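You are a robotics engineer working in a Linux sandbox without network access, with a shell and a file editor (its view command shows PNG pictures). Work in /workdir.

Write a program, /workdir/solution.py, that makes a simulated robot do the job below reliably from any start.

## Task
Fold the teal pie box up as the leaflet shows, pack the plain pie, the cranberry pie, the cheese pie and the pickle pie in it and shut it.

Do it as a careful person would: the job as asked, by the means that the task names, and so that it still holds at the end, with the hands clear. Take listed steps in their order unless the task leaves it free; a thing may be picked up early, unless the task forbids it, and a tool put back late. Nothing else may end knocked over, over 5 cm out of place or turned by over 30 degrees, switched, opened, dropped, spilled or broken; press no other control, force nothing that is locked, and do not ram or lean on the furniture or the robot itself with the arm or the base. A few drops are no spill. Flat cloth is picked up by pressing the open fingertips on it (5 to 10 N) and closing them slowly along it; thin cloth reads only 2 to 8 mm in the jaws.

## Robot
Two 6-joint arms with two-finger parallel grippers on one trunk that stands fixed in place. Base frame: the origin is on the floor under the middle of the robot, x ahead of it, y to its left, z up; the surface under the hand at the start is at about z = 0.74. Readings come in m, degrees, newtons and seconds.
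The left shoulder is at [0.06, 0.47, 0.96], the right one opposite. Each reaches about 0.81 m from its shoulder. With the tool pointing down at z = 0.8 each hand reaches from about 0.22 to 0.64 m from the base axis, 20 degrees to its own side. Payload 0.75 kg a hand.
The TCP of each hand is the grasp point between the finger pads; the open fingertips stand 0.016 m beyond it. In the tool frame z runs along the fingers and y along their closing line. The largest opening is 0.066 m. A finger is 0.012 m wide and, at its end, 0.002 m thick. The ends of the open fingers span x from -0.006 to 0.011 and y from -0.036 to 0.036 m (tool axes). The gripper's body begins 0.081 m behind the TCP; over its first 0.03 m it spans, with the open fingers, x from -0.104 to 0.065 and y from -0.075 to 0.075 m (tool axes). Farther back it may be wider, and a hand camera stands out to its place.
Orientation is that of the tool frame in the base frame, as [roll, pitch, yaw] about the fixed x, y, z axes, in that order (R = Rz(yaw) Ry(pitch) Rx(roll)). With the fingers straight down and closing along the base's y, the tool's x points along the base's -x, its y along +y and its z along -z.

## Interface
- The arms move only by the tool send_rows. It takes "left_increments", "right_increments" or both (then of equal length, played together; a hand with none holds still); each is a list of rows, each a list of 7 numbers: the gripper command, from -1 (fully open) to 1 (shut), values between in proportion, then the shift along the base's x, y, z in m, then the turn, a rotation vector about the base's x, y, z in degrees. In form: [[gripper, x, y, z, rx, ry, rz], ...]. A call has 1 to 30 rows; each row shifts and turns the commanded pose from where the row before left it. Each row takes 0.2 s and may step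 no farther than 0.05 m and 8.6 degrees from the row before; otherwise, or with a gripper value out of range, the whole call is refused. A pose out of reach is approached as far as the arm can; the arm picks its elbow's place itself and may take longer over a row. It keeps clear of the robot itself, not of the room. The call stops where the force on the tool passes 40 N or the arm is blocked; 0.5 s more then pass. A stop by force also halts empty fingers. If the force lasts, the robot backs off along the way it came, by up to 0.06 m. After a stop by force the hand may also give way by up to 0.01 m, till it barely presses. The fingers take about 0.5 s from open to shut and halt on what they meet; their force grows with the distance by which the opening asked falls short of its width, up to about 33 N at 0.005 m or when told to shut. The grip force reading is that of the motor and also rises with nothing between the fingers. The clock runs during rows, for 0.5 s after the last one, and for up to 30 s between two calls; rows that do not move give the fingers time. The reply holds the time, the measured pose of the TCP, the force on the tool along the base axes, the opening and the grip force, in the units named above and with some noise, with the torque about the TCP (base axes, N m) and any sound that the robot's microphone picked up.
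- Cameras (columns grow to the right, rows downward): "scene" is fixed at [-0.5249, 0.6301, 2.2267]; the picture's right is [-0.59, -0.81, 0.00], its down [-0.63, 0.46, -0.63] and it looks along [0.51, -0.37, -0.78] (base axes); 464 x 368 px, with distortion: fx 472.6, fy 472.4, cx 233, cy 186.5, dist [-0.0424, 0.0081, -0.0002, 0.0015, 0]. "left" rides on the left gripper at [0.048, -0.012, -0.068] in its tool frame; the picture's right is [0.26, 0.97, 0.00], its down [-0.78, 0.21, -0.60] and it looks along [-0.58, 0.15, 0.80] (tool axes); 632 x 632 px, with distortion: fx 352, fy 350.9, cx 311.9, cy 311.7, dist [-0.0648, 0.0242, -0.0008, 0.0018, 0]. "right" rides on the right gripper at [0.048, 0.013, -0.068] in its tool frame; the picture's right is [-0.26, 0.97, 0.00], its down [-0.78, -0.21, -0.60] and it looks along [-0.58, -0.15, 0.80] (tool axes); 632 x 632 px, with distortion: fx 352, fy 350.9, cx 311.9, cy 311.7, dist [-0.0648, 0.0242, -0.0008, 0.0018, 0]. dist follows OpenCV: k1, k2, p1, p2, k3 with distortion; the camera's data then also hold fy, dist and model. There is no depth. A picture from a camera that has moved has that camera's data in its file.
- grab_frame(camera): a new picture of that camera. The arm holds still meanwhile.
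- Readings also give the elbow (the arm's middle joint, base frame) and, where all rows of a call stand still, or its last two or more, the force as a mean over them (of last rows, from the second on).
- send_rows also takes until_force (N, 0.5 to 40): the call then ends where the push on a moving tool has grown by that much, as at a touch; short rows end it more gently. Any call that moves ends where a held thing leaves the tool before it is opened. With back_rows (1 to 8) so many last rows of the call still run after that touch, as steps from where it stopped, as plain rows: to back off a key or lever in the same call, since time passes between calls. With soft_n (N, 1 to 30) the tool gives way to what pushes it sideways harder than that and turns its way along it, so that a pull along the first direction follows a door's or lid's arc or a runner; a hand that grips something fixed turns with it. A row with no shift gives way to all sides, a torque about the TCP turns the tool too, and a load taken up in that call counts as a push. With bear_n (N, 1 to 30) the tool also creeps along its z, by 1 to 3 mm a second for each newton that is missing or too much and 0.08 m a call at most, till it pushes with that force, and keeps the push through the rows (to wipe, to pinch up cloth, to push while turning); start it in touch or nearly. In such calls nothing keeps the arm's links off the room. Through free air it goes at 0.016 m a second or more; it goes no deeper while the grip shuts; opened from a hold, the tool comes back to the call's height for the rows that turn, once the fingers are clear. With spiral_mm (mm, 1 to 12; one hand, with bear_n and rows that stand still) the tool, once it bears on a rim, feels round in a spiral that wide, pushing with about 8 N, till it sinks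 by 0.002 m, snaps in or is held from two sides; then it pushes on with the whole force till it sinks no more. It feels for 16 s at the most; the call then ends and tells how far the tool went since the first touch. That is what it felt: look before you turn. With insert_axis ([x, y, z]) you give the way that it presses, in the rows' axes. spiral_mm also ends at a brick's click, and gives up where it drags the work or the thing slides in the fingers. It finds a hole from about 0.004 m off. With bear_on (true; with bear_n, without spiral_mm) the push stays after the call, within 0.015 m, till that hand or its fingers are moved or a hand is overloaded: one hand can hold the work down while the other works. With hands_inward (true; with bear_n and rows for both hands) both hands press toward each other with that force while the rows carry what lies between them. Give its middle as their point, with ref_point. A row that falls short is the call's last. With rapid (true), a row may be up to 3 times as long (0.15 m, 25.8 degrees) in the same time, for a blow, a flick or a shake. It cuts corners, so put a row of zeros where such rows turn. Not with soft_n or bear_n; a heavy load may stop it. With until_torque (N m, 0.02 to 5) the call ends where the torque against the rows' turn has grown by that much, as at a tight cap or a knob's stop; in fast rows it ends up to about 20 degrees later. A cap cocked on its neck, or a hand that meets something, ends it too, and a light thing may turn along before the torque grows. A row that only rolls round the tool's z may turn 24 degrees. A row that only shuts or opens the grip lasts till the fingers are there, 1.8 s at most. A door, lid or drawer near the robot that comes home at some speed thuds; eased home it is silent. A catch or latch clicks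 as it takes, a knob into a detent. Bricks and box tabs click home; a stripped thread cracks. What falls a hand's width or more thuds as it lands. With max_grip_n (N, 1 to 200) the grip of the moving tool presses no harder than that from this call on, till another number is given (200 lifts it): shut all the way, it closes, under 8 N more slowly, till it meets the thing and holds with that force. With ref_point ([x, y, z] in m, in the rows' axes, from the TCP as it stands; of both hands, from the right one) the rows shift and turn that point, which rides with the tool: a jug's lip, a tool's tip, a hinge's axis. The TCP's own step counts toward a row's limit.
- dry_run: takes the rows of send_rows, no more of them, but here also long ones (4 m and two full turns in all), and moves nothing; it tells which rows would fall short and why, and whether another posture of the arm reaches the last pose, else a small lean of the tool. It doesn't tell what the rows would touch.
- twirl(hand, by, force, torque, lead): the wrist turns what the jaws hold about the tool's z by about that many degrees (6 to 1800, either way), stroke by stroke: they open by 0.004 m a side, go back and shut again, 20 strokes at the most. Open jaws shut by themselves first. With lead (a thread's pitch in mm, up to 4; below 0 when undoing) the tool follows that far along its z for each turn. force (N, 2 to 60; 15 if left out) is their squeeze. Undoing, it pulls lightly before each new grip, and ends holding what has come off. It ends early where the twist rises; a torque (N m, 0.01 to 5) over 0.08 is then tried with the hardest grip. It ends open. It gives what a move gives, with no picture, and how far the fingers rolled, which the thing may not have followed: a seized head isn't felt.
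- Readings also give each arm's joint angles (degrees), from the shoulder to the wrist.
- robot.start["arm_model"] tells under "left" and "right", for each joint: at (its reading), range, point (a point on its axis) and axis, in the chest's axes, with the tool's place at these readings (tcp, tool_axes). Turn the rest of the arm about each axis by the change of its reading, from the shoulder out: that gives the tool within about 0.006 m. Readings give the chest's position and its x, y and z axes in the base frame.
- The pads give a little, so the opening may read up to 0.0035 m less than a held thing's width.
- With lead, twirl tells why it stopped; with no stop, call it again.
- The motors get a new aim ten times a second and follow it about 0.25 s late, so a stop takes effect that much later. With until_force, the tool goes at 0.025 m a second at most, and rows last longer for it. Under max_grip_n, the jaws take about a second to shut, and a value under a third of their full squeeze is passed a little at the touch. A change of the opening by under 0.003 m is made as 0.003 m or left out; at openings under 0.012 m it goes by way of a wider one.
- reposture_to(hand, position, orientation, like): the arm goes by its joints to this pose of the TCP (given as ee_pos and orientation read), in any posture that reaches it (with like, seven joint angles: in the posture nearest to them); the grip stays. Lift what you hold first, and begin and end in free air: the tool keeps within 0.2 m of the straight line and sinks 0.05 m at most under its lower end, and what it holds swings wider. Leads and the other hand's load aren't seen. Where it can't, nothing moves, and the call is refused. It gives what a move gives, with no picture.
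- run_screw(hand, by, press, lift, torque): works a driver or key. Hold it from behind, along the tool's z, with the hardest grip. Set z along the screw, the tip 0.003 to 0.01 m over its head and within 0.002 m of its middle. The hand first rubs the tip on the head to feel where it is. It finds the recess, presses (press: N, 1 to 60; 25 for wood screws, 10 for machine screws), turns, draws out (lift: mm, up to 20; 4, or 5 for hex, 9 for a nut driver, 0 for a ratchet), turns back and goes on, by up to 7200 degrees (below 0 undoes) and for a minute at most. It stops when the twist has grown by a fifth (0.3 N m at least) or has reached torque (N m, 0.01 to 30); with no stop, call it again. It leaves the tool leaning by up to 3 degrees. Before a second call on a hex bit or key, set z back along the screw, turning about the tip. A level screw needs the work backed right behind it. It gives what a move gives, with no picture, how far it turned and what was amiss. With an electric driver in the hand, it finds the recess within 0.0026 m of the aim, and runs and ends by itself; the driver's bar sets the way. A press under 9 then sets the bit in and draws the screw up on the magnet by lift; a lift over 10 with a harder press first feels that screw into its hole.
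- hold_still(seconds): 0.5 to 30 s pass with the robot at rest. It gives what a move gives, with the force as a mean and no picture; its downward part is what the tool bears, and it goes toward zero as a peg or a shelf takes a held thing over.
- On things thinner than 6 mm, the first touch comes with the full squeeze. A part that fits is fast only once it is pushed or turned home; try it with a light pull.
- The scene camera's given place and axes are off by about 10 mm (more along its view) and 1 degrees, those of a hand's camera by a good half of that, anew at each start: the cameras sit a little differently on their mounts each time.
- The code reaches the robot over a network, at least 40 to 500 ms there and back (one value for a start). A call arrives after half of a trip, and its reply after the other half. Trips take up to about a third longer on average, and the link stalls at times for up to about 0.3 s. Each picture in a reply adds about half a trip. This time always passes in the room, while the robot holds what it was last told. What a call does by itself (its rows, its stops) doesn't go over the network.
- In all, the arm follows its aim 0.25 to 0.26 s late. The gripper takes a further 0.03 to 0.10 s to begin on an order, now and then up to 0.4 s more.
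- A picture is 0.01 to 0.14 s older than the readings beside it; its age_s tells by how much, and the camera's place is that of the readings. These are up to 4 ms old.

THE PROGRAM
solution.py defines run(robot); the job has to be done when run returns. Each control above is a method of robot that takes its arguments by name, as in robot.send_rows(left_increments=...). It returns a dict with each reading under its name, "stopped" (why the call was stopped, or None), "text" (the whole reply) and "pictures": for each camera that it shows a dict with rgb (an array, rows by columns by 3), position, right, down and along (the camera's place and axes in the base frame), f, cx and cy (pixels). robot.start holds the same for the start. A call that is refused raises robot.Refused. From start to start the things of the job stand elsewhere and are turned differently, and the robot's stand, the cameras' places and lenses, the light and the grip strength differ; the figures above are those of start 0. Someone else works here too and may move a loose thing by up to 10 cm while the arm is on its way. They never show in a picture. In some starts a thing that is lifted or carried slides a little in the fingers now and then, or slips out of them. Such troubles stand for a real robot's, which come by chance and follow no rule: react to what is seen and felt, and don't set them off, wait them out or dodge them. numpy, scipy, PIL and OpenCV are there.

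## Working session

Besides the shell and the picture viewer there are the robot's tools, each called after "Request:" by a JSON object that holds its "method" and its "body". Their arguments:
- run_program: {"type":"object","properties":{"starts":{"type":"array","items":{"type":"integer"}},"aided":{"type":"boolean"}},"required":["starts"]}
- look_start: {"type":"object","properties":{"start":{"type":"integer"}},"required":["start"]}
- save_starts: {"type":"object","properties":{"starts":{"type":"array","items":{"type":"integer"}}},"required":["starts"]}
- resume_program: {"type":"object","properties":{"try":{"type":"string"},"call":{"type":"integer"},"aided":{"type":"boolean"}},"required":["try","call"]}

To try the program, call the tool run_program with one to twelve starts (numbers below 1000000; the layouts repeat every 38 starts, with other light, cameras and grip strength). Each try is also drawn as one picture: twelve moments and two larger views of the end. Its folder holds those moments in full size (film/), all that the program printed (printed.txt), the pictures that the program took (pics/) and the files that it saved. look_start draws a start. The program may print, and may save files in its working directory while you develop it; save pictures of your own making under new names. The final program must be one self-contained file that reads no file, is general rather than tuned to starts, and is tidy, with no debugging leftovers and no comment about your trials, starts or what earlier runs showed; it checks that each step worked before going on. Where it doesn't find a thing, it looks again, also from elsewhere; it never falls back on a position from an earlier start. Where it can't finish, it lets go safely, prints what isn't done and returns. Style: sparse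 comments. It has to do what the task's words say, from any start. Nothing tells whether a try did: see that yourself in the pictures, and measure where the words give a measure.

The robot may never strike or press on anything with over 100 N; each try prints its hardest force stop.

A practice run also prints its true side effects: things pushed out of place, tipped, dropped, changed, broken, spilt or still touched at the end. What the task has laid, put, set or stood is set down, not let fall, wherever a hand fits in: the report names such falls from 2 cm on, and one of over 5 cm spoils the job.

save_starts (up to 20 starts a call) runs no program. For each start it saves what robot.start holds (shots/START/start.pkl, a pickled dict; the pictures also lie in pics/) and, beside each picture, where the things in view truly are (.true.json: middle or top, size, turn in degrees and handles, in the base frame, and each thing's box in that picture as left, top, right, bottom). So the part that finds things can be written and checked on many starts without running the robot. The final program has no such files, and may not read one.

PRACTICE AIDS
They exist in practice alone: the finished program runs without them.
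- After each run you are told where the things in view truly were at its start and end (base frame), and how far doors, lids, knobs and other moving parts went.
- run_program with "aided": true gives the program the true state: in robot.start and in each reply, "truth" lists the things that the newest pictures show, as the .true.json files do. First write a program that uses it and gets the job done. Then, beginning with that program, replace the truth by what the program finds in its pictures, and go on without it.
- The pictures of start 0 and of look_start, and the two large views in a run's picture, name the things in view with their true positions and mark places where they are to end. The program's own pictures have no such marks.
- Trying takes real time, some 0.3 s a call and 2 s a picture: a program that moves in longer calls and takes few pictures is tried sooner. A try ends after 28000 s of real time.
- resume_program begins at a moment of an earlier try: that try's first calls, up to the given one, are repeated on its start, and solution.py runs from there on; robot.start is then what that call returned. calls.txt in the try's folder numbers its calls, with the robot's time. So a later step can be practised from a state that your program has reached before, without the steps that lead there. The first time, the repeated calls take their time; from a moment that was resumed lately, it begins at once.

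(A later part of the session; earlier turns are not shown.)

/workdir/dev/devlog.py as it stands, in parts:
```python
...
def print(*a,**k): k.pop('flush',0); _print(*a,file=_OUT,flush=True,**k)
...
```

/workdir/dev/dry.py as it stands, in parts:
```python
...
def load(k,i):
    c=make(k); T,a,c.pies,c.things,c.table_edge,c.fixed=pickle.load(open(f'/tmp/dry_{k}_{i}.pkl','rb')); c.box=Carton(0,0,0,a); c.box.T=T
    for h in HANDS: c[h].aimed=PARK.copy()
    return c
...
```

```bash
cd /workdir && cat src/90_job.py src/80_close.py src/77_pies.py src/75_lid.py
```

```text
# ---------------------------------------------------------------- the job

# Places (x, y, yaw) at which the arms get at the carton well.
NEAR_SIDE, FAR_SIDE, MIDDLE = [(430, 70, 28), (440, 10, -28)], [(335, 60, 24), (335, 20, -24)], [(385, 45, -4)]
PACKING = [(345, -10, 0)]
LID_RANGE = {"back": (0, 95), "lid": (0, 100)}


class Job(Closer):
    def recover(self, doubts):
        """Draws the hands back and finds the carton anew."""
        for _ in range(3):
            try:
                for hand in sorted(HANDS, key=lambda h: h in self.holding):
                    self.back_off(hand)
                hand = min(HANDS, key=lambda h: np.linalg.norm(SHOULDER[h] - self.box.T[:3, 3]))
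                self.park(self.other(hand))
                return self.inspect(hand, doubts, 2)
            except Astray as error:
                last = error
        raise Trouble(last)

    def work(self, what, done, doubts, stroke, tries=6):
        """Makes strokes, looking at the result of each, until a step is seen to be done."""
        self.in_vain = []
        for attempt in range(tries + 1):
            before = self.box.angles
            if done(before):
                return
            if attempt == tries:
                raise Trouble(what)
            try:
                hand = stroke(before, attempt)
                self.back_off(hand)
                self.inspect(hand, doubts)
                self.wary = True
            except Astray:
                self.recover(doubts)
                self.wary = False
            gained = sum(abs(self.box.angles[crease] - before[crease]) for crease in doubts) > 5
            self.in_vain = [] if gained or self.last_way is None else self.in_vain + [self.last_way]

    def edge_height(self, edge):
        return self.box.point(edge.panel, *edge.places[0][0])[2] - TABLE - CARD / 2

    def fold_side(self, s):
        edge, spots = side_edge(s), FAR_SIDE if s * cos(self.box.yaw) > 0 else NEAR_SIDE

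        def stroke(angles, attempt):
            angle = angles[edge.crease]
            if angle < 6:
                return self.nip(self.situate(lambda: self.plan_nip(edge, 36, 14), spots, 1.6))
            peak = 147 if angle < 70 else np.clip(147 + 1.4 * (90 - angle), 150, 158)
            return self.hook(self.situate(lambda: self.plan_hook(edge, peak), spots, 2.2), 30)

        self.work(f"the {edge.crease} wall is not up", lambda a: a[edge.crease] > 84,
                  {edge.crease: (0, 108)} | {ear + SIGN[s]: (-60, 20) for ear in ("fear", "bear")}, stroke, 9)

    def fold_ear(self, ear):
        self.work(f"the {ear} ear is not in", lambda a: a[ear] > 68, {ear: (-60, 105)},
                  lambda _, attempt: self.sweep(self.situate(lambda: self.plan_ear(ear, min(134 + 4 * attempt, 146)), MIDDLE, 1.45), 8))

    def fold_front(self):
        def stroke(angles, attempt):
            self.fixed = set()
            if self.edge_height(front_edge(0)) < 6:
                return self.nip(self.situate(lambda: self.plan_nip(front_edge(26), 20, min(11 + attempt, 14)), MIDDLE, 1.3))
            if angles["front"] < 35:
                return self.hook(self.situate(lambda: self.plan_hook(front_edge(7), 90), MIDDLE, 1.2), 3)
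            return self.roll(self.situate(self.plan_roll, MIDDLE, 1.0))

        self.work("the front wall is not locked", lambda a: self.fixed and a["front"] > 80,
                  {"front": (0, 99), "ridge": (0, 99), "inner": (0, 108)}, stroke, 9)

    def raise_lid(self):
        edge = lid_edge("lid", {"back": 11, "flap": 5})

        def stroke(angles, attempt):
            if self.edge_height(edge) < 24:
                return self.nip(self.situate(lambda: self.plan_nip(edge, min(30 + 3 * attempt, 39), 8), MIDDLE, 1.1))
            return self.play_plan(self.situate(lambda: self.plan_raise(min(6 + attempt, 10)), MIDDLE, 1.3), -6, 30)

        self.work("the back wall is not up", lambda a: a["back"] > 33, LID_RANGE | {"flap": (-30, 45)}, stroke)

    def fold_hem(self, panel, enough, bend):
        def stroke(angles, attempt):
            if angles[panel] < 58 or panel == "flap":
                return self.play_plan(self.situate(lambda: self.plan_bend(panel, bend + 2 * attempt), MIDDLE, 1.4), -6, 3)
            return self.play_plan(self.situate(lambda: self.plan_clamp(panel, min(160 + 2 * attempt, 168)), MIDDLE, 1.6), -3, 10)

        self.work(f"the lid's {panel} is not folded in", lambda a: a[panel] > enough, LID_RANGE | {panel: (-15, 120)}, stroke)

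    def packed(self, kind):
        return np.abs(apply(inv(self.box.T), self.pies[kind])[:2]).max() < 47

    def plan_packing(self):
        """A plan for the first pie, if there is one for each of them and for the lid after that."""
        before, plans = dict(self.pies), [self.plan_shut()]
        for kind, slot in zip(PIES, self.slots()):
            if plans[-1]:
                plans.append(self.plan_carry(kind, slot))
                self.pies[kind] = self.box.at(*slot)
        self.pies = before
        return plans[-1] and max(plans, key=lambda plan: plan.cost)

    def slots(self):
        shoulder = min(SHOULDER.values(), key=lambda p: np.linalg.norm(p - self.pies[PIES[-1]]))
        return sorted(SLOTS, key=lambda slot: -np.linalg.norm(self.box.at(*slot) - shoulder))

    def pack(self, kind, slot):
        for _ in range(4):
            source = self.pies[kind]
            try:
                plan = self.plan_carry(kind, slot)
                if plan is None:
                    break
                self.carry(plan, kind, slot)
                top, share = fit_pie(self.look(plan.hand), self.pies[kind])
                self.pies[kind] = top
                if share > 0.3 and self.packed(kind):
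                    return
            except Astray:
                for hand in HANDS:
                    self.back_off(hand)
            if not self.seek_pies([kind], [self.pies[kind], source, (source + self.box.at(*slot)) / 2]):
                break
            if self.packed(kind):
                return
        raise Trouble(f"the {kind} pie is not packed")

    def pack_pies(self):
        for hand in HANDS:
            self.let_go(hand)
        self.situate(self.plan_packing, PACKING, 3.6)
        for kind, slot in zip(PIES, self.slots()):
            self.pack(kind, slot)

    def shut_lid(self):
        def stroke(angles, attempt):
            plan = self.plan_shut()
            if plan is None:
                raise Trouble("no way to reach the lid")
            return self.shut(plan)

        self.work("the lid is not shut", lambda a: a["back"] + a["lid"] > 177, {"back": (30, 96), "lid": (10, 99), "flap": (30, 100)}, stroke, 3)

    def steps(self):
        far = lambda: 1 if cos(self.box.yaw) > 0 else -1
        return [
            ("finding the things", self.survey),
            ("folding up the sides", lambda: [self.fold_side(s * far()) for s in (1, -1)]),
            ("folding in the front ears", lambda: [self.fold_ear("fear" + n) for n in SIGN.values()]),
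            ("locking the front wall", self.fold_front),
            ("folding in the back ears", lambda: [self.fold_ear("bear" + n) for n in SIGN.values()]),
            ("raising the back wall", self.raise_lid),
            ("folding the wings", lambda: [self.fold_hem("wing" + n, 89, 124) for n in SIGN.values()]),
            ("folding the flap", lambda: self.fold_hem("flap", 48, 106)),
            ("packing the pies", self.pack_pies),
            ("shutting the lid", self.shut_lid),
        ]

    def withdraw(self):
        for act in (self.back_off, self.park):
            for hand in sorted(HANDS, key=lambda h: h in self.holding):
                try:
                    act(hand)
                except Trouble as error:
                    print(f"The {hand} hand is not clear: {error}")


def run(robot):
    job = Job(robot)
    steps = job.steps()
    for index, (_, step) in enumerate(steps):
        try:
            step()
        except (Trouble, robot.Refused) as error:
            print(f"Stopped: {error}. Not done: {', '.join(name for name, _ in steps[index:])}.")
            break
    else:
        print("The box is folded, packed and shut.")
    if job.box is not None:
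        job.withdraw()
# ---------------------------------------------------------------- shutting the lid

LID_AJAR = 70.0
# The front hand's tilt, place and push; the rear hand's tilt and downward push.
SHUTTING = ((30, -115, 0, 29, 3), (30, -100, 1.5, 29, 3), (30, -90, 3, 29, 3), (34, -82, 4.5, 29, 4), (40, -76, 6, 29, 5),
            (42, -75, 6, 29, 6), (42, -75, 6, 26, 8), (42, -75, 6, 23, 10), (42, -76, 6, 20, 12), (42, -78, 6, 17, 12),
            (42, -86, 3, 15, 11), (42, -110, 0, 14, 10), (42, -130, 0, 10, 12), (42, -130, 0, 8, 15))


def fork(end, tilt, yaw, flip):
    """A tool orientation in the box frame that points at the rear (end 1) or front (-1) with one finger over the other, and the lower finger."""
    R = rot(Z * yaw) @ aim(vec(0, -end * sin(tilt), -cos(tilt)), flip * X)
    return R, -end * flip


def rear_stops(box, u, yaw, flip):
    """The lower finger sets the back wall upright; then the hand turns about it, and the upper finger brings the lid over."""
    def stop(tilt, y, force, back=90.0, z=36.0):
        R, low = fork(1, tilt, yaw * tilt / 70, flip)
        T = pose(vec(u, y, z) - R @ fingertip(MAX_OPEN, low), R)
        tip = apply(T, fingertip(MAX_OPEN + 2 * TIP_THICK, -low)) - vec(0, 91.5 + 44.9 * cos(back), CARD / 2 + 44.9 * sin(back))
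        shape = box.bent({"back": back, "lid": max(atan(tip[2], tip[1]) + 1 - back, box.angles["lid"])})
        return Stop(box.T @ T, MAX_OPEN, box.way(0, -force, 0) - Z * 3 * cos(tilt) * (force > 0), shape, -box.way(*Y))

    back, lid = box.angles["back"], box.angles["lid"]
    far = 132 + 44.9 * cos(back) + (100 - 44.9 * sin(back)) / np.tan(np.radians(np.clip(back + lid, 40, 89)))
    return [stop(68, far, 0, back)] + [stop(68, y, f, b) for y, f, b in zip(np.linspace(far - 18, 93, 5), (0, 1, 2, 4, 7), np.linspace(back, 90, 5))] + \
        [stop(tilt, 93, force) for tilt, force in ((60, 8), (52, 8), (44, 7), (37, 5), (31, 3))]


def fence_stops(box, u, yaw, flip):
    """The shut fingers stand against the front wall."""
    R = box.T[:3, :3] @ fork(-1, 46, yaw, flip)[0]
    T = touching(box, "front", u, -124, R, 0, 0)
    return [Stop(shifted(T, box.way(0, -25, 30)), 0, NO_FORCE, box), Stop(shifted(T, box.way(0, -6, 0)), 0, NO_FORCE, box), Stop(T, 0, NO_FORCE, box)]


def horn_stops(box, u, yaw, flip):
    """The back of the shut fingers pushes the flap's edge in over the front wall and leads it down like a shoehorn."""
    def stop(tilt, y, force, z=58.0):
        R, low = fork(-1, tilt, yaw, flip)
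        return Stop(box.T @ pose(vec(u, y, z) - R @ fingertip(2 * TIP_THICK, -low), R), 0, box.way(0, force, 0), box)

    return [stop(32, -140, 0, 62)] + [stop(*row[:3]) for row in SHUTTING] + [stop(42, -150, 0, 90)]


def press_stops(box, u, yaw, flip):
    """The rear hand turns on about its lower finger, so that the upper one presses the lid down; the last three stops leave it."""
    def stop(tilt, forward, down, y=93.0, z=36.0):
        R, low = fork(1, tilt, yaw * tilt / 70, flip)
        shape = box.bent({"back": 90, "lid": np.interp(tilt, [8, 31], [90, LID_AJAR]), "flap": 90})
        return Stop(box.T @ pose(vec(u, y, z) - R @ fingertip(MAX_OPEN, low), R), MAX_OPEN, box.way(0, -forward, -down), shape)

    return [stop(tilt, force + 1, down) for _, _, force, tilt, down in SHUTTING] + \
        [stop(10, 0, 0, 98, 40), stop(14, 0, 0, 110, 70), stop(25, 0, 0, 135, 115)]


class Closer(Packer):
    def plan_shut(self):
        """Plans for the rear and the front hand, with the joint cost in the first; None if either has none."""
        ajar = {"back": 90, "lid": LID_AJAR}
        hows = [(abs(u) / 30 + (yaw / 20) ** 2, (u, yaw, flip)) for u in (0, -20, 20) for yaw in range(-20, 21, 10) for flip in (-1, 1)]
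        rear, front = HANDS[::1 if cos(self.box.yaw) > 0 else -1]
        pushes = self.choose(rear, [(k, -how[2], lambda box, how=how: rear_stops(box, *how) + press_stops(box, *how)) for k, how in hows],
                             ["back", "lid"], tries=30)
        guides = self.choose(front, [(k, 0, lambda box, how=how: fence_stops(box, *how) + horn_stops(box.bent(ajar | {"flap": 90}), *how))
                                     for k, how in hows], ["front", "ridge", "inner", "flap", "lid"], tries=30)
        return pushes and guides and pushes._replace(cost=(pushes.cost + guides.cost) / 2, hold=guides)

    def shut(self, plan):
        """Brings the lid over with its wings inside the sides, tucks the flap in and presses the lid home."""
        rear, front, count = plan.hand, plan.hold.hand, len(SHUTTING)
        self.take_up(plan._replace(hold=None))
        self.observe(rear)
        pushes = plan.stops(self.box)[:-count - 3]
        fence = self.begin(plan.hold)[:3]
        self.stroke(front, fence)
        self.duet({rear: pushes, front: [fence[-1]._replace(push=-0.8 * stop.push * [1, 1, 0]) for stop in pushes]})
        self.box = self.box.bent({"back": 90, "lid": LID_AJAR})
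        guides = plan.hold.stops(self.box)[3:]
        self.stroke(front, [fence[1], guides[0]])
        self.observe(front)
        guides, pushes = plan.hold.stops(self.box)[4:], plan.stops(self.box)[-count - 3:]
        extra, turn = np.zeros((2, 3)), self.box.T[:3, :3]
        for push, guide in zip(pushes[:count], guides):
            self.duet({hand: [stop._replace(T=shifted(stop.T, turn @ e))] for hand, stop, e in zip((rear, front), (push, guide), extra)}, 4)
            lags = np.array([self[rear].lag, self[front].lag]) @ turn - extra
            lags[1, 1] -= lags[0, 1]
            extra = np.clip(extra + 0.6 * lags * [0, 1, 1], [[0, -9, -12], [0, -5, -5]], [[0, 5, 5], [0, 12, 12]])
        self.pause(20)
        self.duet({rear: pushes[count:], front: guides[-1:] * 3})
        self.box = self.box.bent({"lid": 90, "flap": 90})
        return front
# ---------------------------------------------------------------- the pies

PIE_FORCE, FULL_FORCE, PIE_WIDTH = 4.0, 200.0, 2 * PIE_RADIUS
PACKED_TOP = CARD + PIE_HEIGHT
SLOTS = [vec(x, y, PACKED_TOP) for y in (38, -34) for x in (36, -36)]


def pie_grasp(top, heading, tilt):
    """The tool's pose with upright pads on the sides of a pie."""
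    R = rot(Z * heading) @ rot(Y * tilt) @ aim(-Z, X)
    return pose(top - Z * 14 - R @ vec(TIP_X, 0, TIP_Z - 7.5), R)


def carry_stops(box, source, target, tilt, headings):
    """Above the pie, round it, shut; up, across and down; open and away."""
    way = np.linspace(source, target, 7)
    P = box.outline()
    below = P[np.linalg.norm(P[:, None, :2] - np.linspace(source, target, 30)[:, :2], axis=-1).min(1) < 60, 2]
    level = max(below.max(initial=0), PIE_TOP + 5) + 16 + PIE_HEIGHT
    first, last = pie_grasp(source, headings[0], tilt), pie_grasp(target, headings[1], tilt)
    across = [pie_grasp(vec(*p[:2], level), heading, tilt) for p, heading in zip(way, np.linspace(*headings, 7))]
    return [Stop(T, opening, NO_FORCE, box) for T, opening in [
        (shifted(first, Z * 55), MAX_OPEN), (first, MAX_OPEN), (shifted(first, Z * 12), PIE_WIDTH), *((T, PIE_WIDTH) for T in across),
        (shifted(last, Z * 25), PIE_WIDTH), (last, PIE_WIDTH + 9), (shifted(last, Z * 30), PIE_WIDTH + 9),
        (shifted(last, Z * 70), PIE_WIDTH + 9)]]


class Packer(LidFolder):
    def pie_grasps(self, hand, top, tilt, opening):
        """The headings, best first with their costs, from which a hand gets at a pie."""
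        headings, found = np.arange(-180, 180, 15.0), []
        ends = np.array([pie_grasp(top, heading, tilt) for heading in headings])
        room = np.minimum(*(ease(inverses(hand, pose(Z * z) @ ends) - self[hand].errors[:6]) for z in (0, 70)))
        for heading, T, slack in zip(headings[room > 3], ends[room > 3], room[room > 3]):
            stops = [Stop(shifted(T, Z * z), opening, NO_FORCE, self.box) for z in (0, 25)]
            Q = self.joints_along(hand, stops)
            gap = -1 if Q is None else self.room_along(hand, Q, stops, ["floor"])
            if gap >= 0:
                found.append((6 / slack + 3 / (gap + 2), heading))
        return sorted(found)[:5]

    def plan_carry(self, kind, slot):
        source, groups = self.pies.pop(kind), []
        for hand in HANDS:
            options = []
            for tilt in range(-42, 43, 7):
                picks = self.pie_grasps(hand, source, tilt, MAX_OPEN)
                options += [(a + b + (tilt / 45) ** 2 + abs(end - start) / 400, 0,
                             lambda box, how=(tilt, (start, end)): carry_stops(box, self.pies.get(kind, source), box.at(*slot), *how))
                            for b, heading in (self.pie_grasps(hand, self.box.at(*slot), tilt, PIE_WIDTH + 9) if picks else ())
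                            for a, start in picks for end in (heading - 360, heading, heading + 360) if abs(end - start) < 200]
            groups.append((hand, options, ["floor"], None, 6))
        plan = self.best_of(groups)
        self.pies[kind] = source
        return plan

    def carry(self, plan, kind, slot):
        """Takes a pie where it is seen and sets it down in its slot."""
        hand, arm = plan.hand, self[plan.hand]
        self.take_up(plan)
        top, share = fit_pie(self.look(hand), self.pies[kind], 3.0)
        if share < 0.4 or np.linalg.norm(top - self.pies[kind]) > 16:
            raise Astray(f"the {kind} pie is not where it was")
        self.pies[kind] = top
        stops = plan.stops(self.box)
        self.stroke(hand, [stops[1]._replace(T=shifted(stops[1].T, Z * 28))])
        self.home_in(hand, 1.5)
        self.stroke(hand, stops[1:2], step=4)
        self.grip(hand, 0, 8, max_grip_n=PIE_FORCE)
        held = apply(inv(arm.T), top)
        shut = [stop._replace(opening=0) for stop in stops]
        for part, step in ((shut[2:3], 4), (shut[3:-4], 12)):
            if abs(arm.opening - PIE_WIDTH) > 7:
                raise Astray(f"the {kind} pie is not in the fingers")
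            self.stroke(hand, part, step=step, turn=4, carrying=True)
            self.pies[kind] = apply(arm.T, held)
        view = self.look(hand)
        top, share = fit_pie(view, self.pies[kind], 4.0)
        held = apply(inv(arm.T), top) if share > 0.3 else held
        self.observe(hand, view)
        down = pose(self.box.at(*slot) - stops[-3].T[:3, :3] @ held, stops[-3].T[:3, :3])
        self.stroke(hand, [Stop(shifted(down, Z * 14), 0, NO_FORCE, None)], carrying=True)
        self.home_in(hand, 1.5, carrying=True)
        self.stroke(hand, [Stop(down, 0, NO_FORCE, None)], step=2.5, carrying=True)
        self.pies[kind] = self.box.at(*slot)
        self.grip(hand, PIE_WIDTH + 9, 3)
        self.stroke(hand, [Stop(shifted(down, Z * z), PIE_WIDTH + 9, NO_FORCE, None) for z in (30, 70)])
        self.grip(hand, MAX_OPEN, 2, max_grip_n=FULL_FORCE)
# ---------------------------------------------------------------- the lid

# For each panel that hangs on the lid: the way out from its crease, and points on the crease with the side to reach them from.
HEMS = {"wing" + SIGN[s]: (s * X, [(vec(s * 82.1, y, 0), s) for y in (279, 270)]) for s in SIGN} | {
    "flap": (Y, [(vec(x, 309.6, 0), side) for x in (0, -35, 35) for side in (1, -1)])}
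HEM_WIDTH = 36.6


def raise_stops(box, u, lean, flip, bend, pull):
    """The fingers take the lid by its flap and pull on it as they swing it up, which brings the back wall along."""
    grasp = grasp_at(vec(u, 322, 0), rot(Z * lean) @ -Y, flip)

    def stop(back, lid, opening=0, force=0.0):
        shape = box.bent({"back": back, "lid": lid, "flap": np.interp(back + lid, [80, 118], [0, -bend])})
        return Stop(shape.frames()["flap"] @ grasp, opening, shape.frames()["lid"][:3, :3] @ vec(0, force, 0.12 * force), shape)

    back, lid = box.angles["back"], box.angles["lid"]
    lifted = stop(back, max(lid, 36 - back), 44)
    first = lifted._replace(T=shifted(lifted.T, box.point("flap", u, 322) - lifted.box.point("flap", u, 322)), box=box)
    last = stop(46, lid + 6, 26)
    return [backed(first, 45), first, lifted, lifted._replace(opening=0)] + \
        [stop(b, 28, force=pull) for b in np.linspace(back + 8, 90, 8)] + \
        [stop(76, 22, force=pull / 2), stop(62, 18), stop(46, lid + 6), last, backed(last, 45)]


def bend_stops(box, panel, point, lean, flip, lower, peak):
    """The fingers take a wing or the flap by its faces and turn it in, laying the lid back by a share meanwhile."""
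    out = HEMS[panel][0]
    grasp = grasp_at(point + out * 19, rot(Z * lean) @ -out, flip)
    start, rest = box.angles[panel], rest_after(peak)

    def stop(angle, opening=0):
        keep = 1 - lower * np.clip((angle - start) / (peak - start), 0, 1)
        shape = box.bent({panel: angle, "back": box.angles["back"] * keep, "lid": box.angles["lid"] * keep})
        return Stop(shape.frames()[panel] @ grasp, opening, NO_FORCE, shape)

    return [backed(stop(start, 36), 42), stop(start, 36)] + [stop(a) for a in np.linspace(start, peak, 9)] + \
        [stop(a) for a in np.linspace(peak, rest, 4)[1:]] + [stop(rest, 22), backed(stop(rest, 22), 42)]


def clamp_stops(box, panel, point, lean, flip, most, peak, reach=29.0):
    """One finger on the back of the lid and one on a standing wing or flap squeeze the corner between them flat."""
    out, F = HEMS[panel][0], box.frames()["lid"]
    start = box.angles[panel]

    def stop(angle, force=0.0, above=0.0, behind=0.0):
        tip = min(90 - angle / 2, most)
        turn = rot(np.cross(Z, out) * tip)
        R = turn @ grasp_at(point, rot(Z * lean) @ -out, flip)[:3, :3]
        p = point + out * (reach * cos(angle) + CARD / 2 * sin(angle)) + Z * (reach * sin(angle) - CARD / 2 * cos(angle))
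        width = (p[2] + CARD / 2) / cos(tip) + behind + np.interp(angle, [95, 125], [3, -1.5])
        p = p + np.sign(R[:, 0] @ turn @ out) * R[:, 0] * TIP_WIDTH / 2 + turn @ Z * (above - width) / 2
        return Stop(F @ pose(p, R) @ pose(-fingertip(0)), min(width + above, MAX_OPEN), F[:3, :3] @ -out * force, box.bent({panel: angle}))

    first, last = stop(start, 0, 11, 5), stop(peak, 0, 38, 6)._replace(box=box.bent({panel: rest_after(peak)}))
    return [backed(first, 55), first] + \
        [stop(a, np.interp(a, [start, start + 15, 115, 135], [0, 3, 3, 0])) for a in np.linspace(start, peak, 12)] + [last, backed(last, 60)]


class LidFolder(Folder):
    def plan_raise(self, pull):
        options = [(abs(u) / 40 + (lean / 45) ** 2 + bend / 40, 0, lambda box, how=(u, lean, flip, bend): raise_stops(box, *how, pull))
                   for u in (0, -25, 25) for lean in range(-45, 46, 15) for flip in (-1, 1) for bend in (0, 15, 30)]
        return self.best_of([(hand, options, ["flap"], floor_spots(10, -10, -30), 30) for hand in HANDS])

    def plan_bend(self, panel, peak):
        lowers = (0, 0.4, 0.8) if panel == "flap" else (0,)
        options = [((lean / 130) ** 2 + lower + i / 10, 0, lambda box, how=(point, side * lean, flip, lower): bend_stops(box, panel, *how, peak))
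                   for i, (point, side) in enumerate(HEMS[panel][1]) for lean in range(0, 76, 5) for flip in (-1, 1) for lower in lowers]
        return self.best_of([(hand, options, [panel], floor_spots(10, -10, -30), 30) for hand in HANDS])

    def plan_clamp(self, panel, peak):
        options = [((lean / 130) ** 2 + i / 10 + (50 - most) / 30, 0, lambda box, how=(point, side * lean, flip, most): clamp_stops(box, panel, *how, peak))
                   for i, (point, side) in enumerate(HEMS[panel][1]) for lean in range(0, 71, 10) for flip in (-1, 1) for most in (50, 40, 30)]
        return self.best_of([(hand, options, [panel, "lid"] + ["flap"], floor_spots(10, -10, -30), 30) for hand in HANDS])
```

```bash
cd /workdir && cat src/20_carton.py && cat dev/calls.py
```

```text
# ---------------------------------------------------------------- the carton

CARD = 2.7


def _mirrored(half):
    return half + [(-x, y) for x, y in reversed(half)]


# name: parent, a point on the crease, the axis that folds it up, outline in the flat blank
PANELS = {
    "floor": (None, (0, 0), Z, _mirrored([(86.5, -91.5), (86.5, 91.5)])),
    "front": ("floor", (0, -91.6), -X, _mirrored([(88.3, -136.7), (88.3, -100), (86.5, -91.5)])),
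    "ridge": ("front", (0, -136.7), -X, _mirrored([(84.1, -143.5), (84.4, -136.7)])),
    "inner": ("ridge", (0, -143.5), -X, _mirrored([(81.6, -185.3), (84.1, -143.5)])),
    "back": ("floor", (0, 91.5), X, _mirrored([(86.5, 91.5), (86.5, 136.4)])),
    "lid": ("back", (0, 136.4), X, _mirrored([(82.1, 136.4), (82.1, 309.6)])),
    "flap": ("lid", (0, 309.6), X, _mirrored([(77, 309.6), (65, 346.2)])),
}
SIGN = {1: "+", -1: "-"}
for _s, _n in SIGN.items():
    for _name, _parent, _pivot, _axis, _outline in (
        ("side", "floor", (86.5, 0), -_s * Y, [(86.5, -88.3), (131.85, -88.3), (131.85, 88.3), (86.5, 88.3)]),
        ("fear", "side" + _n, (110, -88.3), -X, [(90.5, -145.6), (120, -145.6), (130.1, -126), (130.1, -88.3), (90.5, -88.3)]),
        ("bear", "side" + _n, (110, 88.3), X, [(90.2, 88.3), (129.8, 88.3), (129.8, 121.5), (120, 141.8), (90.2, 141.8)]),
        ("wing", "lid", (82.1, 223), -_s * Y,
         [(82.1, 143.5), (89, 145.3), (96, 149.6), (105, 159), (118.7, 183), (118.7, 290), (82.1, 303)]),
        ("tab", "inner", (48, -185.3), Z, [(31.5, -188.3), (64, -188.3), (65.5, -185.3), (30, -185.3)]),
    ):
        PANELS[_name + _n] = (_parent, (_s * _pivot[0], _pivot[1]), _axis, [(_s * x, y) for x, y in _outline][::_s])
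NAMES = list(PANELS)
CREASES = [n for n in NAMES if n != "floor" and not n.startswith("tab")]
OUTLINES = [np.array(PANELS[n][3], float) for n in NAMES]


def _moves(crease, name):
    return name is not None and (name == crease or _moves(crease, PANELS[name][0]))


MOVED_BY = np.array([[_moves(c, n) for c in CREASES] for n in NAMES])


def _edge_samples(step=3.5):
    points, normals, owner = [], [], []
    for i, outline in enumerate(OUTLINES):
        for a, b in zip(outline, np.roll(outline, -1, 0)):
            length = np.linalg.norm(b - a)
            for t in np.linspace(2, length - 2, max(int(length / step), 1)) if length > 6 else ():
                points.append([*(a + (b - a) * t / length), 0])
                normals.append(vec(b[1] - a[1], a[0] - b[0], 0) / length)
                owner.append(i)
    return np.array(points), np.array(normals), np.array(owner)


EDGE_POINTS, EDGE_NORMALS, EDGE_OWNER = _edge_samples()
EDGE_LINES = [np.c_[n := unit((np.roll(o, -1, 0) - o)[:, ::-1] * [1, -1]), -(n * o).sum(1)] for o in OUTLINES]
EDGE_CUT = ~np.any([((EDGE_POINTS + EDGE_NORMALS)[:, :2] @ k[:, :2].T + k[:, 2] < 0).all(1) for k in EDGE_LINES], 0)


class Carton:
    """Where the box lies and how far each crease is folded."""

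    def __init__(self, x, y, yaw, angles=None):
        self.T = pose((x, y, TABLE), rot(Z * yaw))
        self.angles = dict.fromkeys(CREASES, 0.0) | (angles or {})
        self.shape = None

    def bent(self, angles=None):
        twin = Carton(0, 0, 0, self.angles | (angles or {}))
        twin.T = self.T.copy()
        return twin

    def moved(self, T):
        twin = self.bent()
        twin.T = T
        return twin

    @property
    def yaw(self):
        return atan(self.T[1, 0], self.T[0, 0])

    def at(self, *p):
        return apply(self.T, vec(*p))

    def way(self, *v):
        return self.T[:3, :3] @ vec(*v)

    def frames(self):
        """For each panel, the map from the flat blank's mid-plane to the room."""
        if self.shape is None:
            self.shape = {}
            for name, (parent, pivot, axis, _) in PANELS.items():
                self.shape[name] = pose(Z * CARD / 2) if parent is None else \
                    self.shape[parent] @ about(vec(*pivot, 0), axis * self.angles.get(name, 0.0))
        return {name: self.T @ T for name, T in self.shape.items()}

    def lying(self):
        """The panels that lie on the table."""
        return [name for (name, T), outline in zip(self.frames().items(), OUTLINES)
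                if (outline @ T[2, :2] + T[2, 3]).max() < TABLE + 9]

    def outline(self):
        """Points along the edges of all panels."""
        F = np.array(list(self.frames().values()))[EDGE_OWNER[::3]]
        return np.einsum("nij,nj->ni", F[:, :3, :3], EDGE_POINTS[::3]) + F[:, :3, 3]

    def point(self, name, x, y, z=0.0):
        return apply(self.frames()[name], vec(x, y, z))


def first_hit(frames, origin, rays):
    """How far along each ray the nearest panel lies; inf for none."""
    best = np.full(len(rays), np.inf)
    for T, lines in zip(frames, EDGE_LINES):
        o, d = (origin - T[:3, 3]) @ T[:3, :3], T[:3, :3].T @ rays.T
        t = (vec(CARD / 2, -CARD / 2)[:, None] - o[2]) / np.where(np.abs(d[2]) < 1e-9, 1e-9, d[2])
        inside = ((lines[:, :2] @ d[:2])[:, None] * t + (lines[:, :2] @ o[:2] + lines[:, 2])[:, None, None] < 0).all(0)
        best = np.minimum(best, np.where(inside & (t > 0), t, np.inf).min(0))
    return best
"""calls.py RUN START FROM TO : tips in the believed box frame, goal-tip lag and force"""
exec(open('/workdir/dev/lib.py').read())
np.set_printoptions(precision=0,suppress=True)
d=f'/workdir/runs/{int(sys.argv[1]):03d}_start{sys.argv[2]}'; a,b=int(sys.argv[3]),int(sys.argv[4]); hands=sys.argv[5:] or HANDS
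f=open(d+'/log.pkl','rb'); I=lambda v:' '.join(f'{x:.0f}' for x in v)
while True:
    try: e=pickle.load(f)
    except EOFError: break
    if e['n']>b: break
    if e['n']<a or 'left_ee_pos' not in e['reply']: continue
    st=pickle.loads(e['note']['state']); B=inv(st['box'][0]); out=[]
    for h in hands:
        A=Arm(h,e['reply']); j=A.joints,A.opening,A.force; A.__dict__.update(st['arms'][h]); A.joints,A.opening,A.force=j
        if np.abs(A.aimed-PARK).max()>1: out.append(f"{h[0]} tip {I(apply(B,A.tip(A.finger)))} o{A.opening:.0f} xz{A.T[2,0]*100:.0f},{A.T[2,1]*100:.0f} lag {I(B[:3,:3]@A.lag)} push {I(B[:3,:3]@A.push)} F {I(B[:3,:3]@A.force)}")
    print(e["n"]," | ".join(out),(e["reply"]["stopped"] or "")[:60])
```

```bash
cd /workdir && python3 dev/calls.py 62 0 223 251 right; python3 - <<'E'
exec(open('/workdir/dev/lib.py').read())
for s in (0,8,20):
    print('start',s)
    f=open(f'/workdir/runs/062_start{s}/log.pkl','rb')
    while True:
        try: e=pickle.load(f)
        except EOFError: break
        t=e['reply'].get('text','') if isinstance(e['reply'],dict) else ''
        for l in t.splitlines():
            if 'heard' in l or 'sound' in l: print(e['n'],l[:200])
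E
```

```text
224 r tip -13 -167 166 o66 xz31,18 lag -2 -1 -1 push 0 0 0 F 5 3 1 
225 r tip -13 -168 166 o66 xz31,18 lag -2 -1 -1 push 0 0 0 F 3 2 1 
226 r tip 0 -188 87 o42 xz1,37 lag -0 -0 -1 push 0 0 0 F 5 3 -1 
228 r tip -1 -187 87 o42 xz0,37 lag -1 -0 -1 push 0 0 0 F -0 -1 -2 
230 r tip 2 -150 60 o42 xz0,37 lag -2 1 0 push 0 0 0 F 0 0 2 
231 r tip 2 -142 61 o42 xz0,37 lag -2 0 1 push 0 0 0 F -4 -3 1 
232 r tip 2 -117 72 o42 xz0,37 lag -2 0 1 push 0 1 0 F -3 -3 1 
233 r tip 1 -90 78 o42 xz-0,37 lag -1 -2 -2 push 0 2 0 F -4 -5 1 
234 r tip -0 -66 73 o42 xz-0,37 lag 0 -2 -1 push 0 3 -1 F -3 -6 2 
235 r tip -0 -59 64 o42 xz-0,37 lag 0 -2 2 push -0 3 -6 F -3 -5 3 
236 r tip 0 -56 57 o42 xz-0,37 lag -0 -1 3 push 0 2 -6 F -2 -4 5 
237 r tip 0 -55 50 o42 xz0,36 lag -0 0 3 push 0 0 -6 F -3 -5 6 
238 r tip 0 -55 42 o42 xz-0,37 lag -0 1 3 push 0 -1 -6 F 1 2 6 
239 r tip 1 -55 37 o42 xz0,30 lag -1 1 1 push 0 0 -6 F -5 -5 6 
240 r tip 1 -56 33 o38 xz0,24 lag -1 -1 -1 push 0 0 -5 F 0 -1 2 stopped in row 2 (right hand): the held thing left the tool;
241 r tip 1 -56 33 o38 xz-0,25 lag -1 -1 -1 push 0 0 -5 F 6 8 1 
242 r tip 0 -61 26 o33 xz0,18 lag -0 -0 1 push 0 0 -5 F -3 -3 6 
243 r tip 1 -67 21 o26 xz0,11 lag -1 -0 0 push 0 0 -4 F -4 -6 7 
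244 r tip 1 -69 17 o24 xz0,0 lag -1 -0 -5 push 0 0 0 F -7 -9 11 
245 r tip 1 -71 16 o21 xz-1,1 lag -1 -2 -6 push 0 0 0 F 4 6 2 
246 r tip 1 -74 17 o19 xz-1,2 lag -1 -5 -5 push 0 0 0 F 6 8 -2 
247 r tip 1 -84 16 o8 xz-1,1 lag -1 -0 -5 push 0 0 -4 F 2 5 6 
248 r tip 0 -78 62 o24 xz0,0 lag -0 2 3 push 0 0 0 F 1 1 -5 
249 r tip -110 -72 108 o66 xz-51,-26 lag 1 2 4 push 0 0 0 F 1 5 -2 
250 r tip -109 -69 113 o66 xz-51,-26 lag -0 -1 -1 push 0 0 0 F 1 1 -4 
start 0
start 8
start 20
```

```bash
cd /workdir && cat dev/p.py; cat dev/exp/lock.py; ls start0/pics; ls view | head -50
```

```text
"""p.py RUN [START] [FROM [TO]] : compact log"""
import sys,glob,re,os
a=sys.argv[1:]+['*','0','99999'][len(sys.argv)-2:]
for d in sorted(glob.glob(f'/workdir/runs/{int(a[0]):03d}_start{a[1]}')):
    print('####',os.path.basename(d)); seen={}; last=''
    for l in open(d+'/dev.txt'):
        l=l.rstrip(); m=re.match(r'(\d+) ',l)
        if re.search('CKPT|stops so far|^ +[~^]+$',l): continue
        def f(m):
            k,v=m[1],m[2]; e,t=(float(x) for x in v.split('/')); o=seen.get(k); seen[k]=(e,t)
            return '' if o and abs(o[0]-e)<5 and abs(o[1]-t)<5 else m[0]
        if ' SEE ' in l: l=re.sub(r' ([a-z]+[+-]?)=(-?\d+/-?\d+)!',f,l)
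        if m and not int(a[2])<=int(m[1])<=int(a[3]): continue
        l=re.sub(r'  +',' ',l).replace(', ',',').replace('. ',' ').replace('.]',']').replace('[ ','[').replace('<run_path>.','')
        l=re.sub(r'\(the readings.*|; the commanded.*| \|\| *$| ease \d+','',l); l=re.sub(r'(lag )\[(.*?)\]',lambda m:'lag '+','.join(str(round(float(x))) for x in m[2].split()),l)
        if 'PLAN' in l and not os.environ.get('V'): l=re.sub(r' z \[.*?\] y \[.*?\]','',l)
        if l.split(' ',1)[-1]!=last: print(l[:160])
        last=l.split(' ',1)[-1]
QUICK=1
def run(robot):
    c=begin(robot,Dev); h='right'; arm=c[h]
    def st(tag,r=None):
        if r is None: c.look('scene')
        t=c.robot.truth
        print(c.robot.n,tag,' '.join(f"{k}={t[TNAME[k]]['now']:.1f}" for k in ('front','ridge','inner')),f'o{arm.opening:.1f}','tip',apply(inv(c.box.T),arm.tip()),'F',inv(c.box.T)[:3,:3]@arm.force,c.heard[-30:])
        return 'click' in c.heard
    c.heard=''
    st('now',1); T=arm.goal
    for k in range(4):
        c.stroke(h,[Stop(T,9,NO_FORCE,None)]*2); st('hold 9',1)
    c.stroke(h,[Stop(T,0,NO_FORCE,None)]*6); st('shut',1)
    for f in (5,10):
        c.stroke(h,[Stop(T,0,-Z*f,None)]*2); st(f'down {f}',1)
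    c.stroke(h,[Stop(T,0,NO_FORCE,None)]*2); st('eased',1)
    c.stroke(h,[Stop(T,24,NO_FORCE,None)]*4); st('open',1)
    c.stroke(h,[Stop(shifted(T,Z*55),24,NO_FORCE,None)]); st('up')
    for k in range(3): Rig.take(c,c.robot.hold_still(seconds=25)); st('wait')
000_left.json
000_left.png
000_right.json
000_right.png
000_scene.json
000_scene.png
a.png
b.png
leaf.png
m.png
m2.png
ov_left.png
ov_right.png
ov_scene.png
```

```bash
cd /workdir && cat > dev/ang.py <<'E'
"""ang.py RUN START FROM TO names... : true angles at every call"""
exec(open('/workdir/dev/lib.py').read())
exec(open('/workdir/dev/exp/util.py').read().split('class ')[0]) if False else None
import re
src=open('/workdir/dev/exp/util.py').read()+open('/workdir/dev/devlog.py').read()
TN=eval(re.search(r'TNAME\s*=\s*(\{.*?\})',src,re.S)[1])
d=f'/workdir/runs/{int(sys.argv[1]):03d}_start{sys.argv[2]}'; a,b=int(sys.argv[3]),int(sys.argv[4]); names=sys.argv[5:]
f=open(d+'/log.pkl','rb'); last=None
while True:
    try: e=pickle.load(f)
    except EOFError: break
    if e['n']>b: break
    r=e['reply']
    if e['n']<a or 'truth' not in r: continue
    t={}
    for th in r['truth']:
        for m in th.get('moving parts',[]) or th.get('parts',[]) or []: t[m['name']]=m
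    if not t and '-v' in names: print(r['truth']); break
    s=' '.join(f"{k}={t[TN[k]]['now']:.1f}" for k in names if TN.get(k) in t)
    if s!=last: print(e['n'],f"t{r.get('clock',0):.0f}",s,f"o{r.get('left_grip_width',0)*1000:.1f}/{r.get('right_grip_width',0)*1000:.1f} ff{r.get('left_finger_force',0):.0f}/{r.get('right_finger_force',0):.0f}")
    last=s
E
grep -n "TNAME" -r dev/*.py dev/exp/util.py | head; cat dev/devlog.py
```

```text
dev/ang.py:6:TN=eval(re.search(r'TNAME\s*=\s*(\{.*?\})',src,re.S)[1])
dev/devlog.py:36:TNAME={'side-':'left side','side+':'right side','fear-':'left front ear','fear+':'right front ear','bear-':'left back ear','bear+':'right back ear','front':'front wall','ridge':'wall top','inner':'inner wall','back':'back wall','lid':'lid','wing-':'left lid wing','wing+':'right lid wing','flap':'lid flap'}
dev/devlog.py:41:    b=t.get('teal pie box'); now={k:round(t[v]['now']) for k,v in TNAME.items() if v in t and t[v]['n']==n}
dev/lib.py:35:TNAME={'side-':'left side','side+':'right side','fear-':'left front ear','fear+':'right front ear','bear-':'left back ear','bear+':'right back ear','front':'front wall','ridge':'wall top','inner':'inner wall','back':'back wall','lid':'lid','wing-':'left lid wing','wing+':'right lid wing','flap':'lid flap'}
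dev/lib.py:49:def tang(truth): return {k:truth[n]['now'] for k,n in TNAME.items() if n in truth}
dev/exp/util.py:9:    t=c.robot.truth; return {k:t[n]['now'] for k,n in TNAME.items() if n in t and t[n]['n']==c.robot.n}
import pickle as _pk, base64 as _b64
np.set_printoptions(precision=1, suppress=True, linewidth=200)
_OUT=open('dev.txt','a'); _print=print
def print(*a,**k): k.pop('flush',0); _print(*a,file=_OUT,flush=True,**k)
class Logged:
    def __init__(s, robot):
        s.robot, s.start, s.Refused, s.f, s.n, s.truth, s.note, s.tag = robot, robot.start, robot.Refused, open('log.pkl', 'wb'), 0, {}, None, None
        s.put('start', {}, robot.start)
    def put(s, name, kw, r):
        for t in r.get('truth', []) or []: s.truth[t['name'].replace('teal pie box ', '')] = dict(t, n=s.n)
        r = dict(r); r['pictures'] = {k: dict(c, rgb=cv2.imencode('.png', c['rgb'], [cv2.IMWRITE_PNG_COMPRESSION,1])[1].ravel()) for k, c in r.get('pictures', {}).items()}
        _pk.dump(dict(name=name, kw=kw, reply=r, n=s.n, tag=s.tag, note=s.note() if s.note else None), s.f); s.f.flush()
    def __getattr__(s, name):
        def call(**kw):
            r = getattr(s.robot, name)(**kw); s.n += 1; s.put(name, kw, r)
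            for l in r["text"].splitlines():
                if "out of reach" in l or not l.startswith(("left","right","clock","chest","taken","truth","stops so far")) and "stops so far" not in l: print(s.n,"!",l[:150])
            return r
        return call
def _state(c):
    d={k:v for k,v in c.__dict__.items() if k not in ('robot','arms','box','last_views')}
    d['arms']={h:dict(c[h].__dict__) for h in HANDS}; d['box']=None if c.box is None else (c.box.T,dict(c.box.angles)); d['n']=c.robot.n; d['truth']=c.robot.truth
    return d
def ckpt(c,name):
    _pk.dump(_state(c),open(f'ck_{name}.pkl','wb')); print(c.robot.n,'CKPT',name)
def begin(robot,cls=None):
    robot=Logged(robot); c=(cls or Cell)(robot)
    if RESUME:
        d=_pk.loads(_b64.b64decode(RESUME)); robot.n=d.pop('n'); robot.truth=d.pop('truth')
        for h,a in d.pop('arms').items(): c[h].__dict__.update(a)
        if 'left_ee_pos' in robot.start:
            if robot.start.get('clock',0)>0: [c[h].update(robot.start) for h in HANDS]
        T,ang=d.pop('box'); c.box=Carton(0,0,0,ang); c.box.T=T; d.pop('verbose',0); d.pop('fixtures',0); c.__dict__.update(d); [c.look(h) for h in HANDS if hasattr(robot.robot,"grab_frame") and not globals().get("QUICK")]
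    robot.note=lambda:dict(state=_pk.dumps(_state(c)),box=None if c.box is None else (c.box.T.copy(),dict(c.box.angles)),**{h:dict(errors=c[h].errors,mount=c[h].mount,aimed=c[h].aimed,command=c[h].command) for h in HANDS})
    return c
TNAME={'side-':'left side','side+':'right side','fear-':'left front ear','fear+':'right front ear','bear-':'left back ear','bear+':'right back ear','front':'front wall','ridge':'wall top','inner':'inner wall','back':'back wall','lid':'lid','wing-':'left lid wing','wing+':'right lid wing','flap':'lid flap'}
_LAST={}
def tangles(c,skip=()):
    """only what changed"""
    t=c.robot.truth; n=c.robot.n
    b=t.get('teal pie box'); now={k:round(t[v]['now']) for k,v in TNAME.items() if v in t and t[v]['n']==n}
    if b and b['n']==n: now['box']=f"{b['centre'][0]*1000:.0f},{b['centre'][1]*1000:.0f},{b['yaw']:.0f}{'/%d'%b['tilt'] if b['tilt'] else ''}"
    out=' '.join(f'{k}={v}' for k,v in now.items() if _LAST.get(k,0)!=v and k not in skip); _LAST.update(now); return out
FING={}
def show(c,tag,cam=None):
    if cam: c.look(cam)
    s=' | '.join(f"{h[0]} tip {apply(inv(c.box.T),c[h].tip(FING.get(h,0)))} lag {inv(c.box.T)[:3,:3]@apply(c[h].goal-c[h].T,Z*TIP_Z)} F {inv(c.box.T)[:3,:3]@c[h].force}" for h in HANDS if np.abs(c[h].aimed-PARK).max()>1)
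    print(c.robot.n,tag,s,'||',tangles(c) if cam else '')
```

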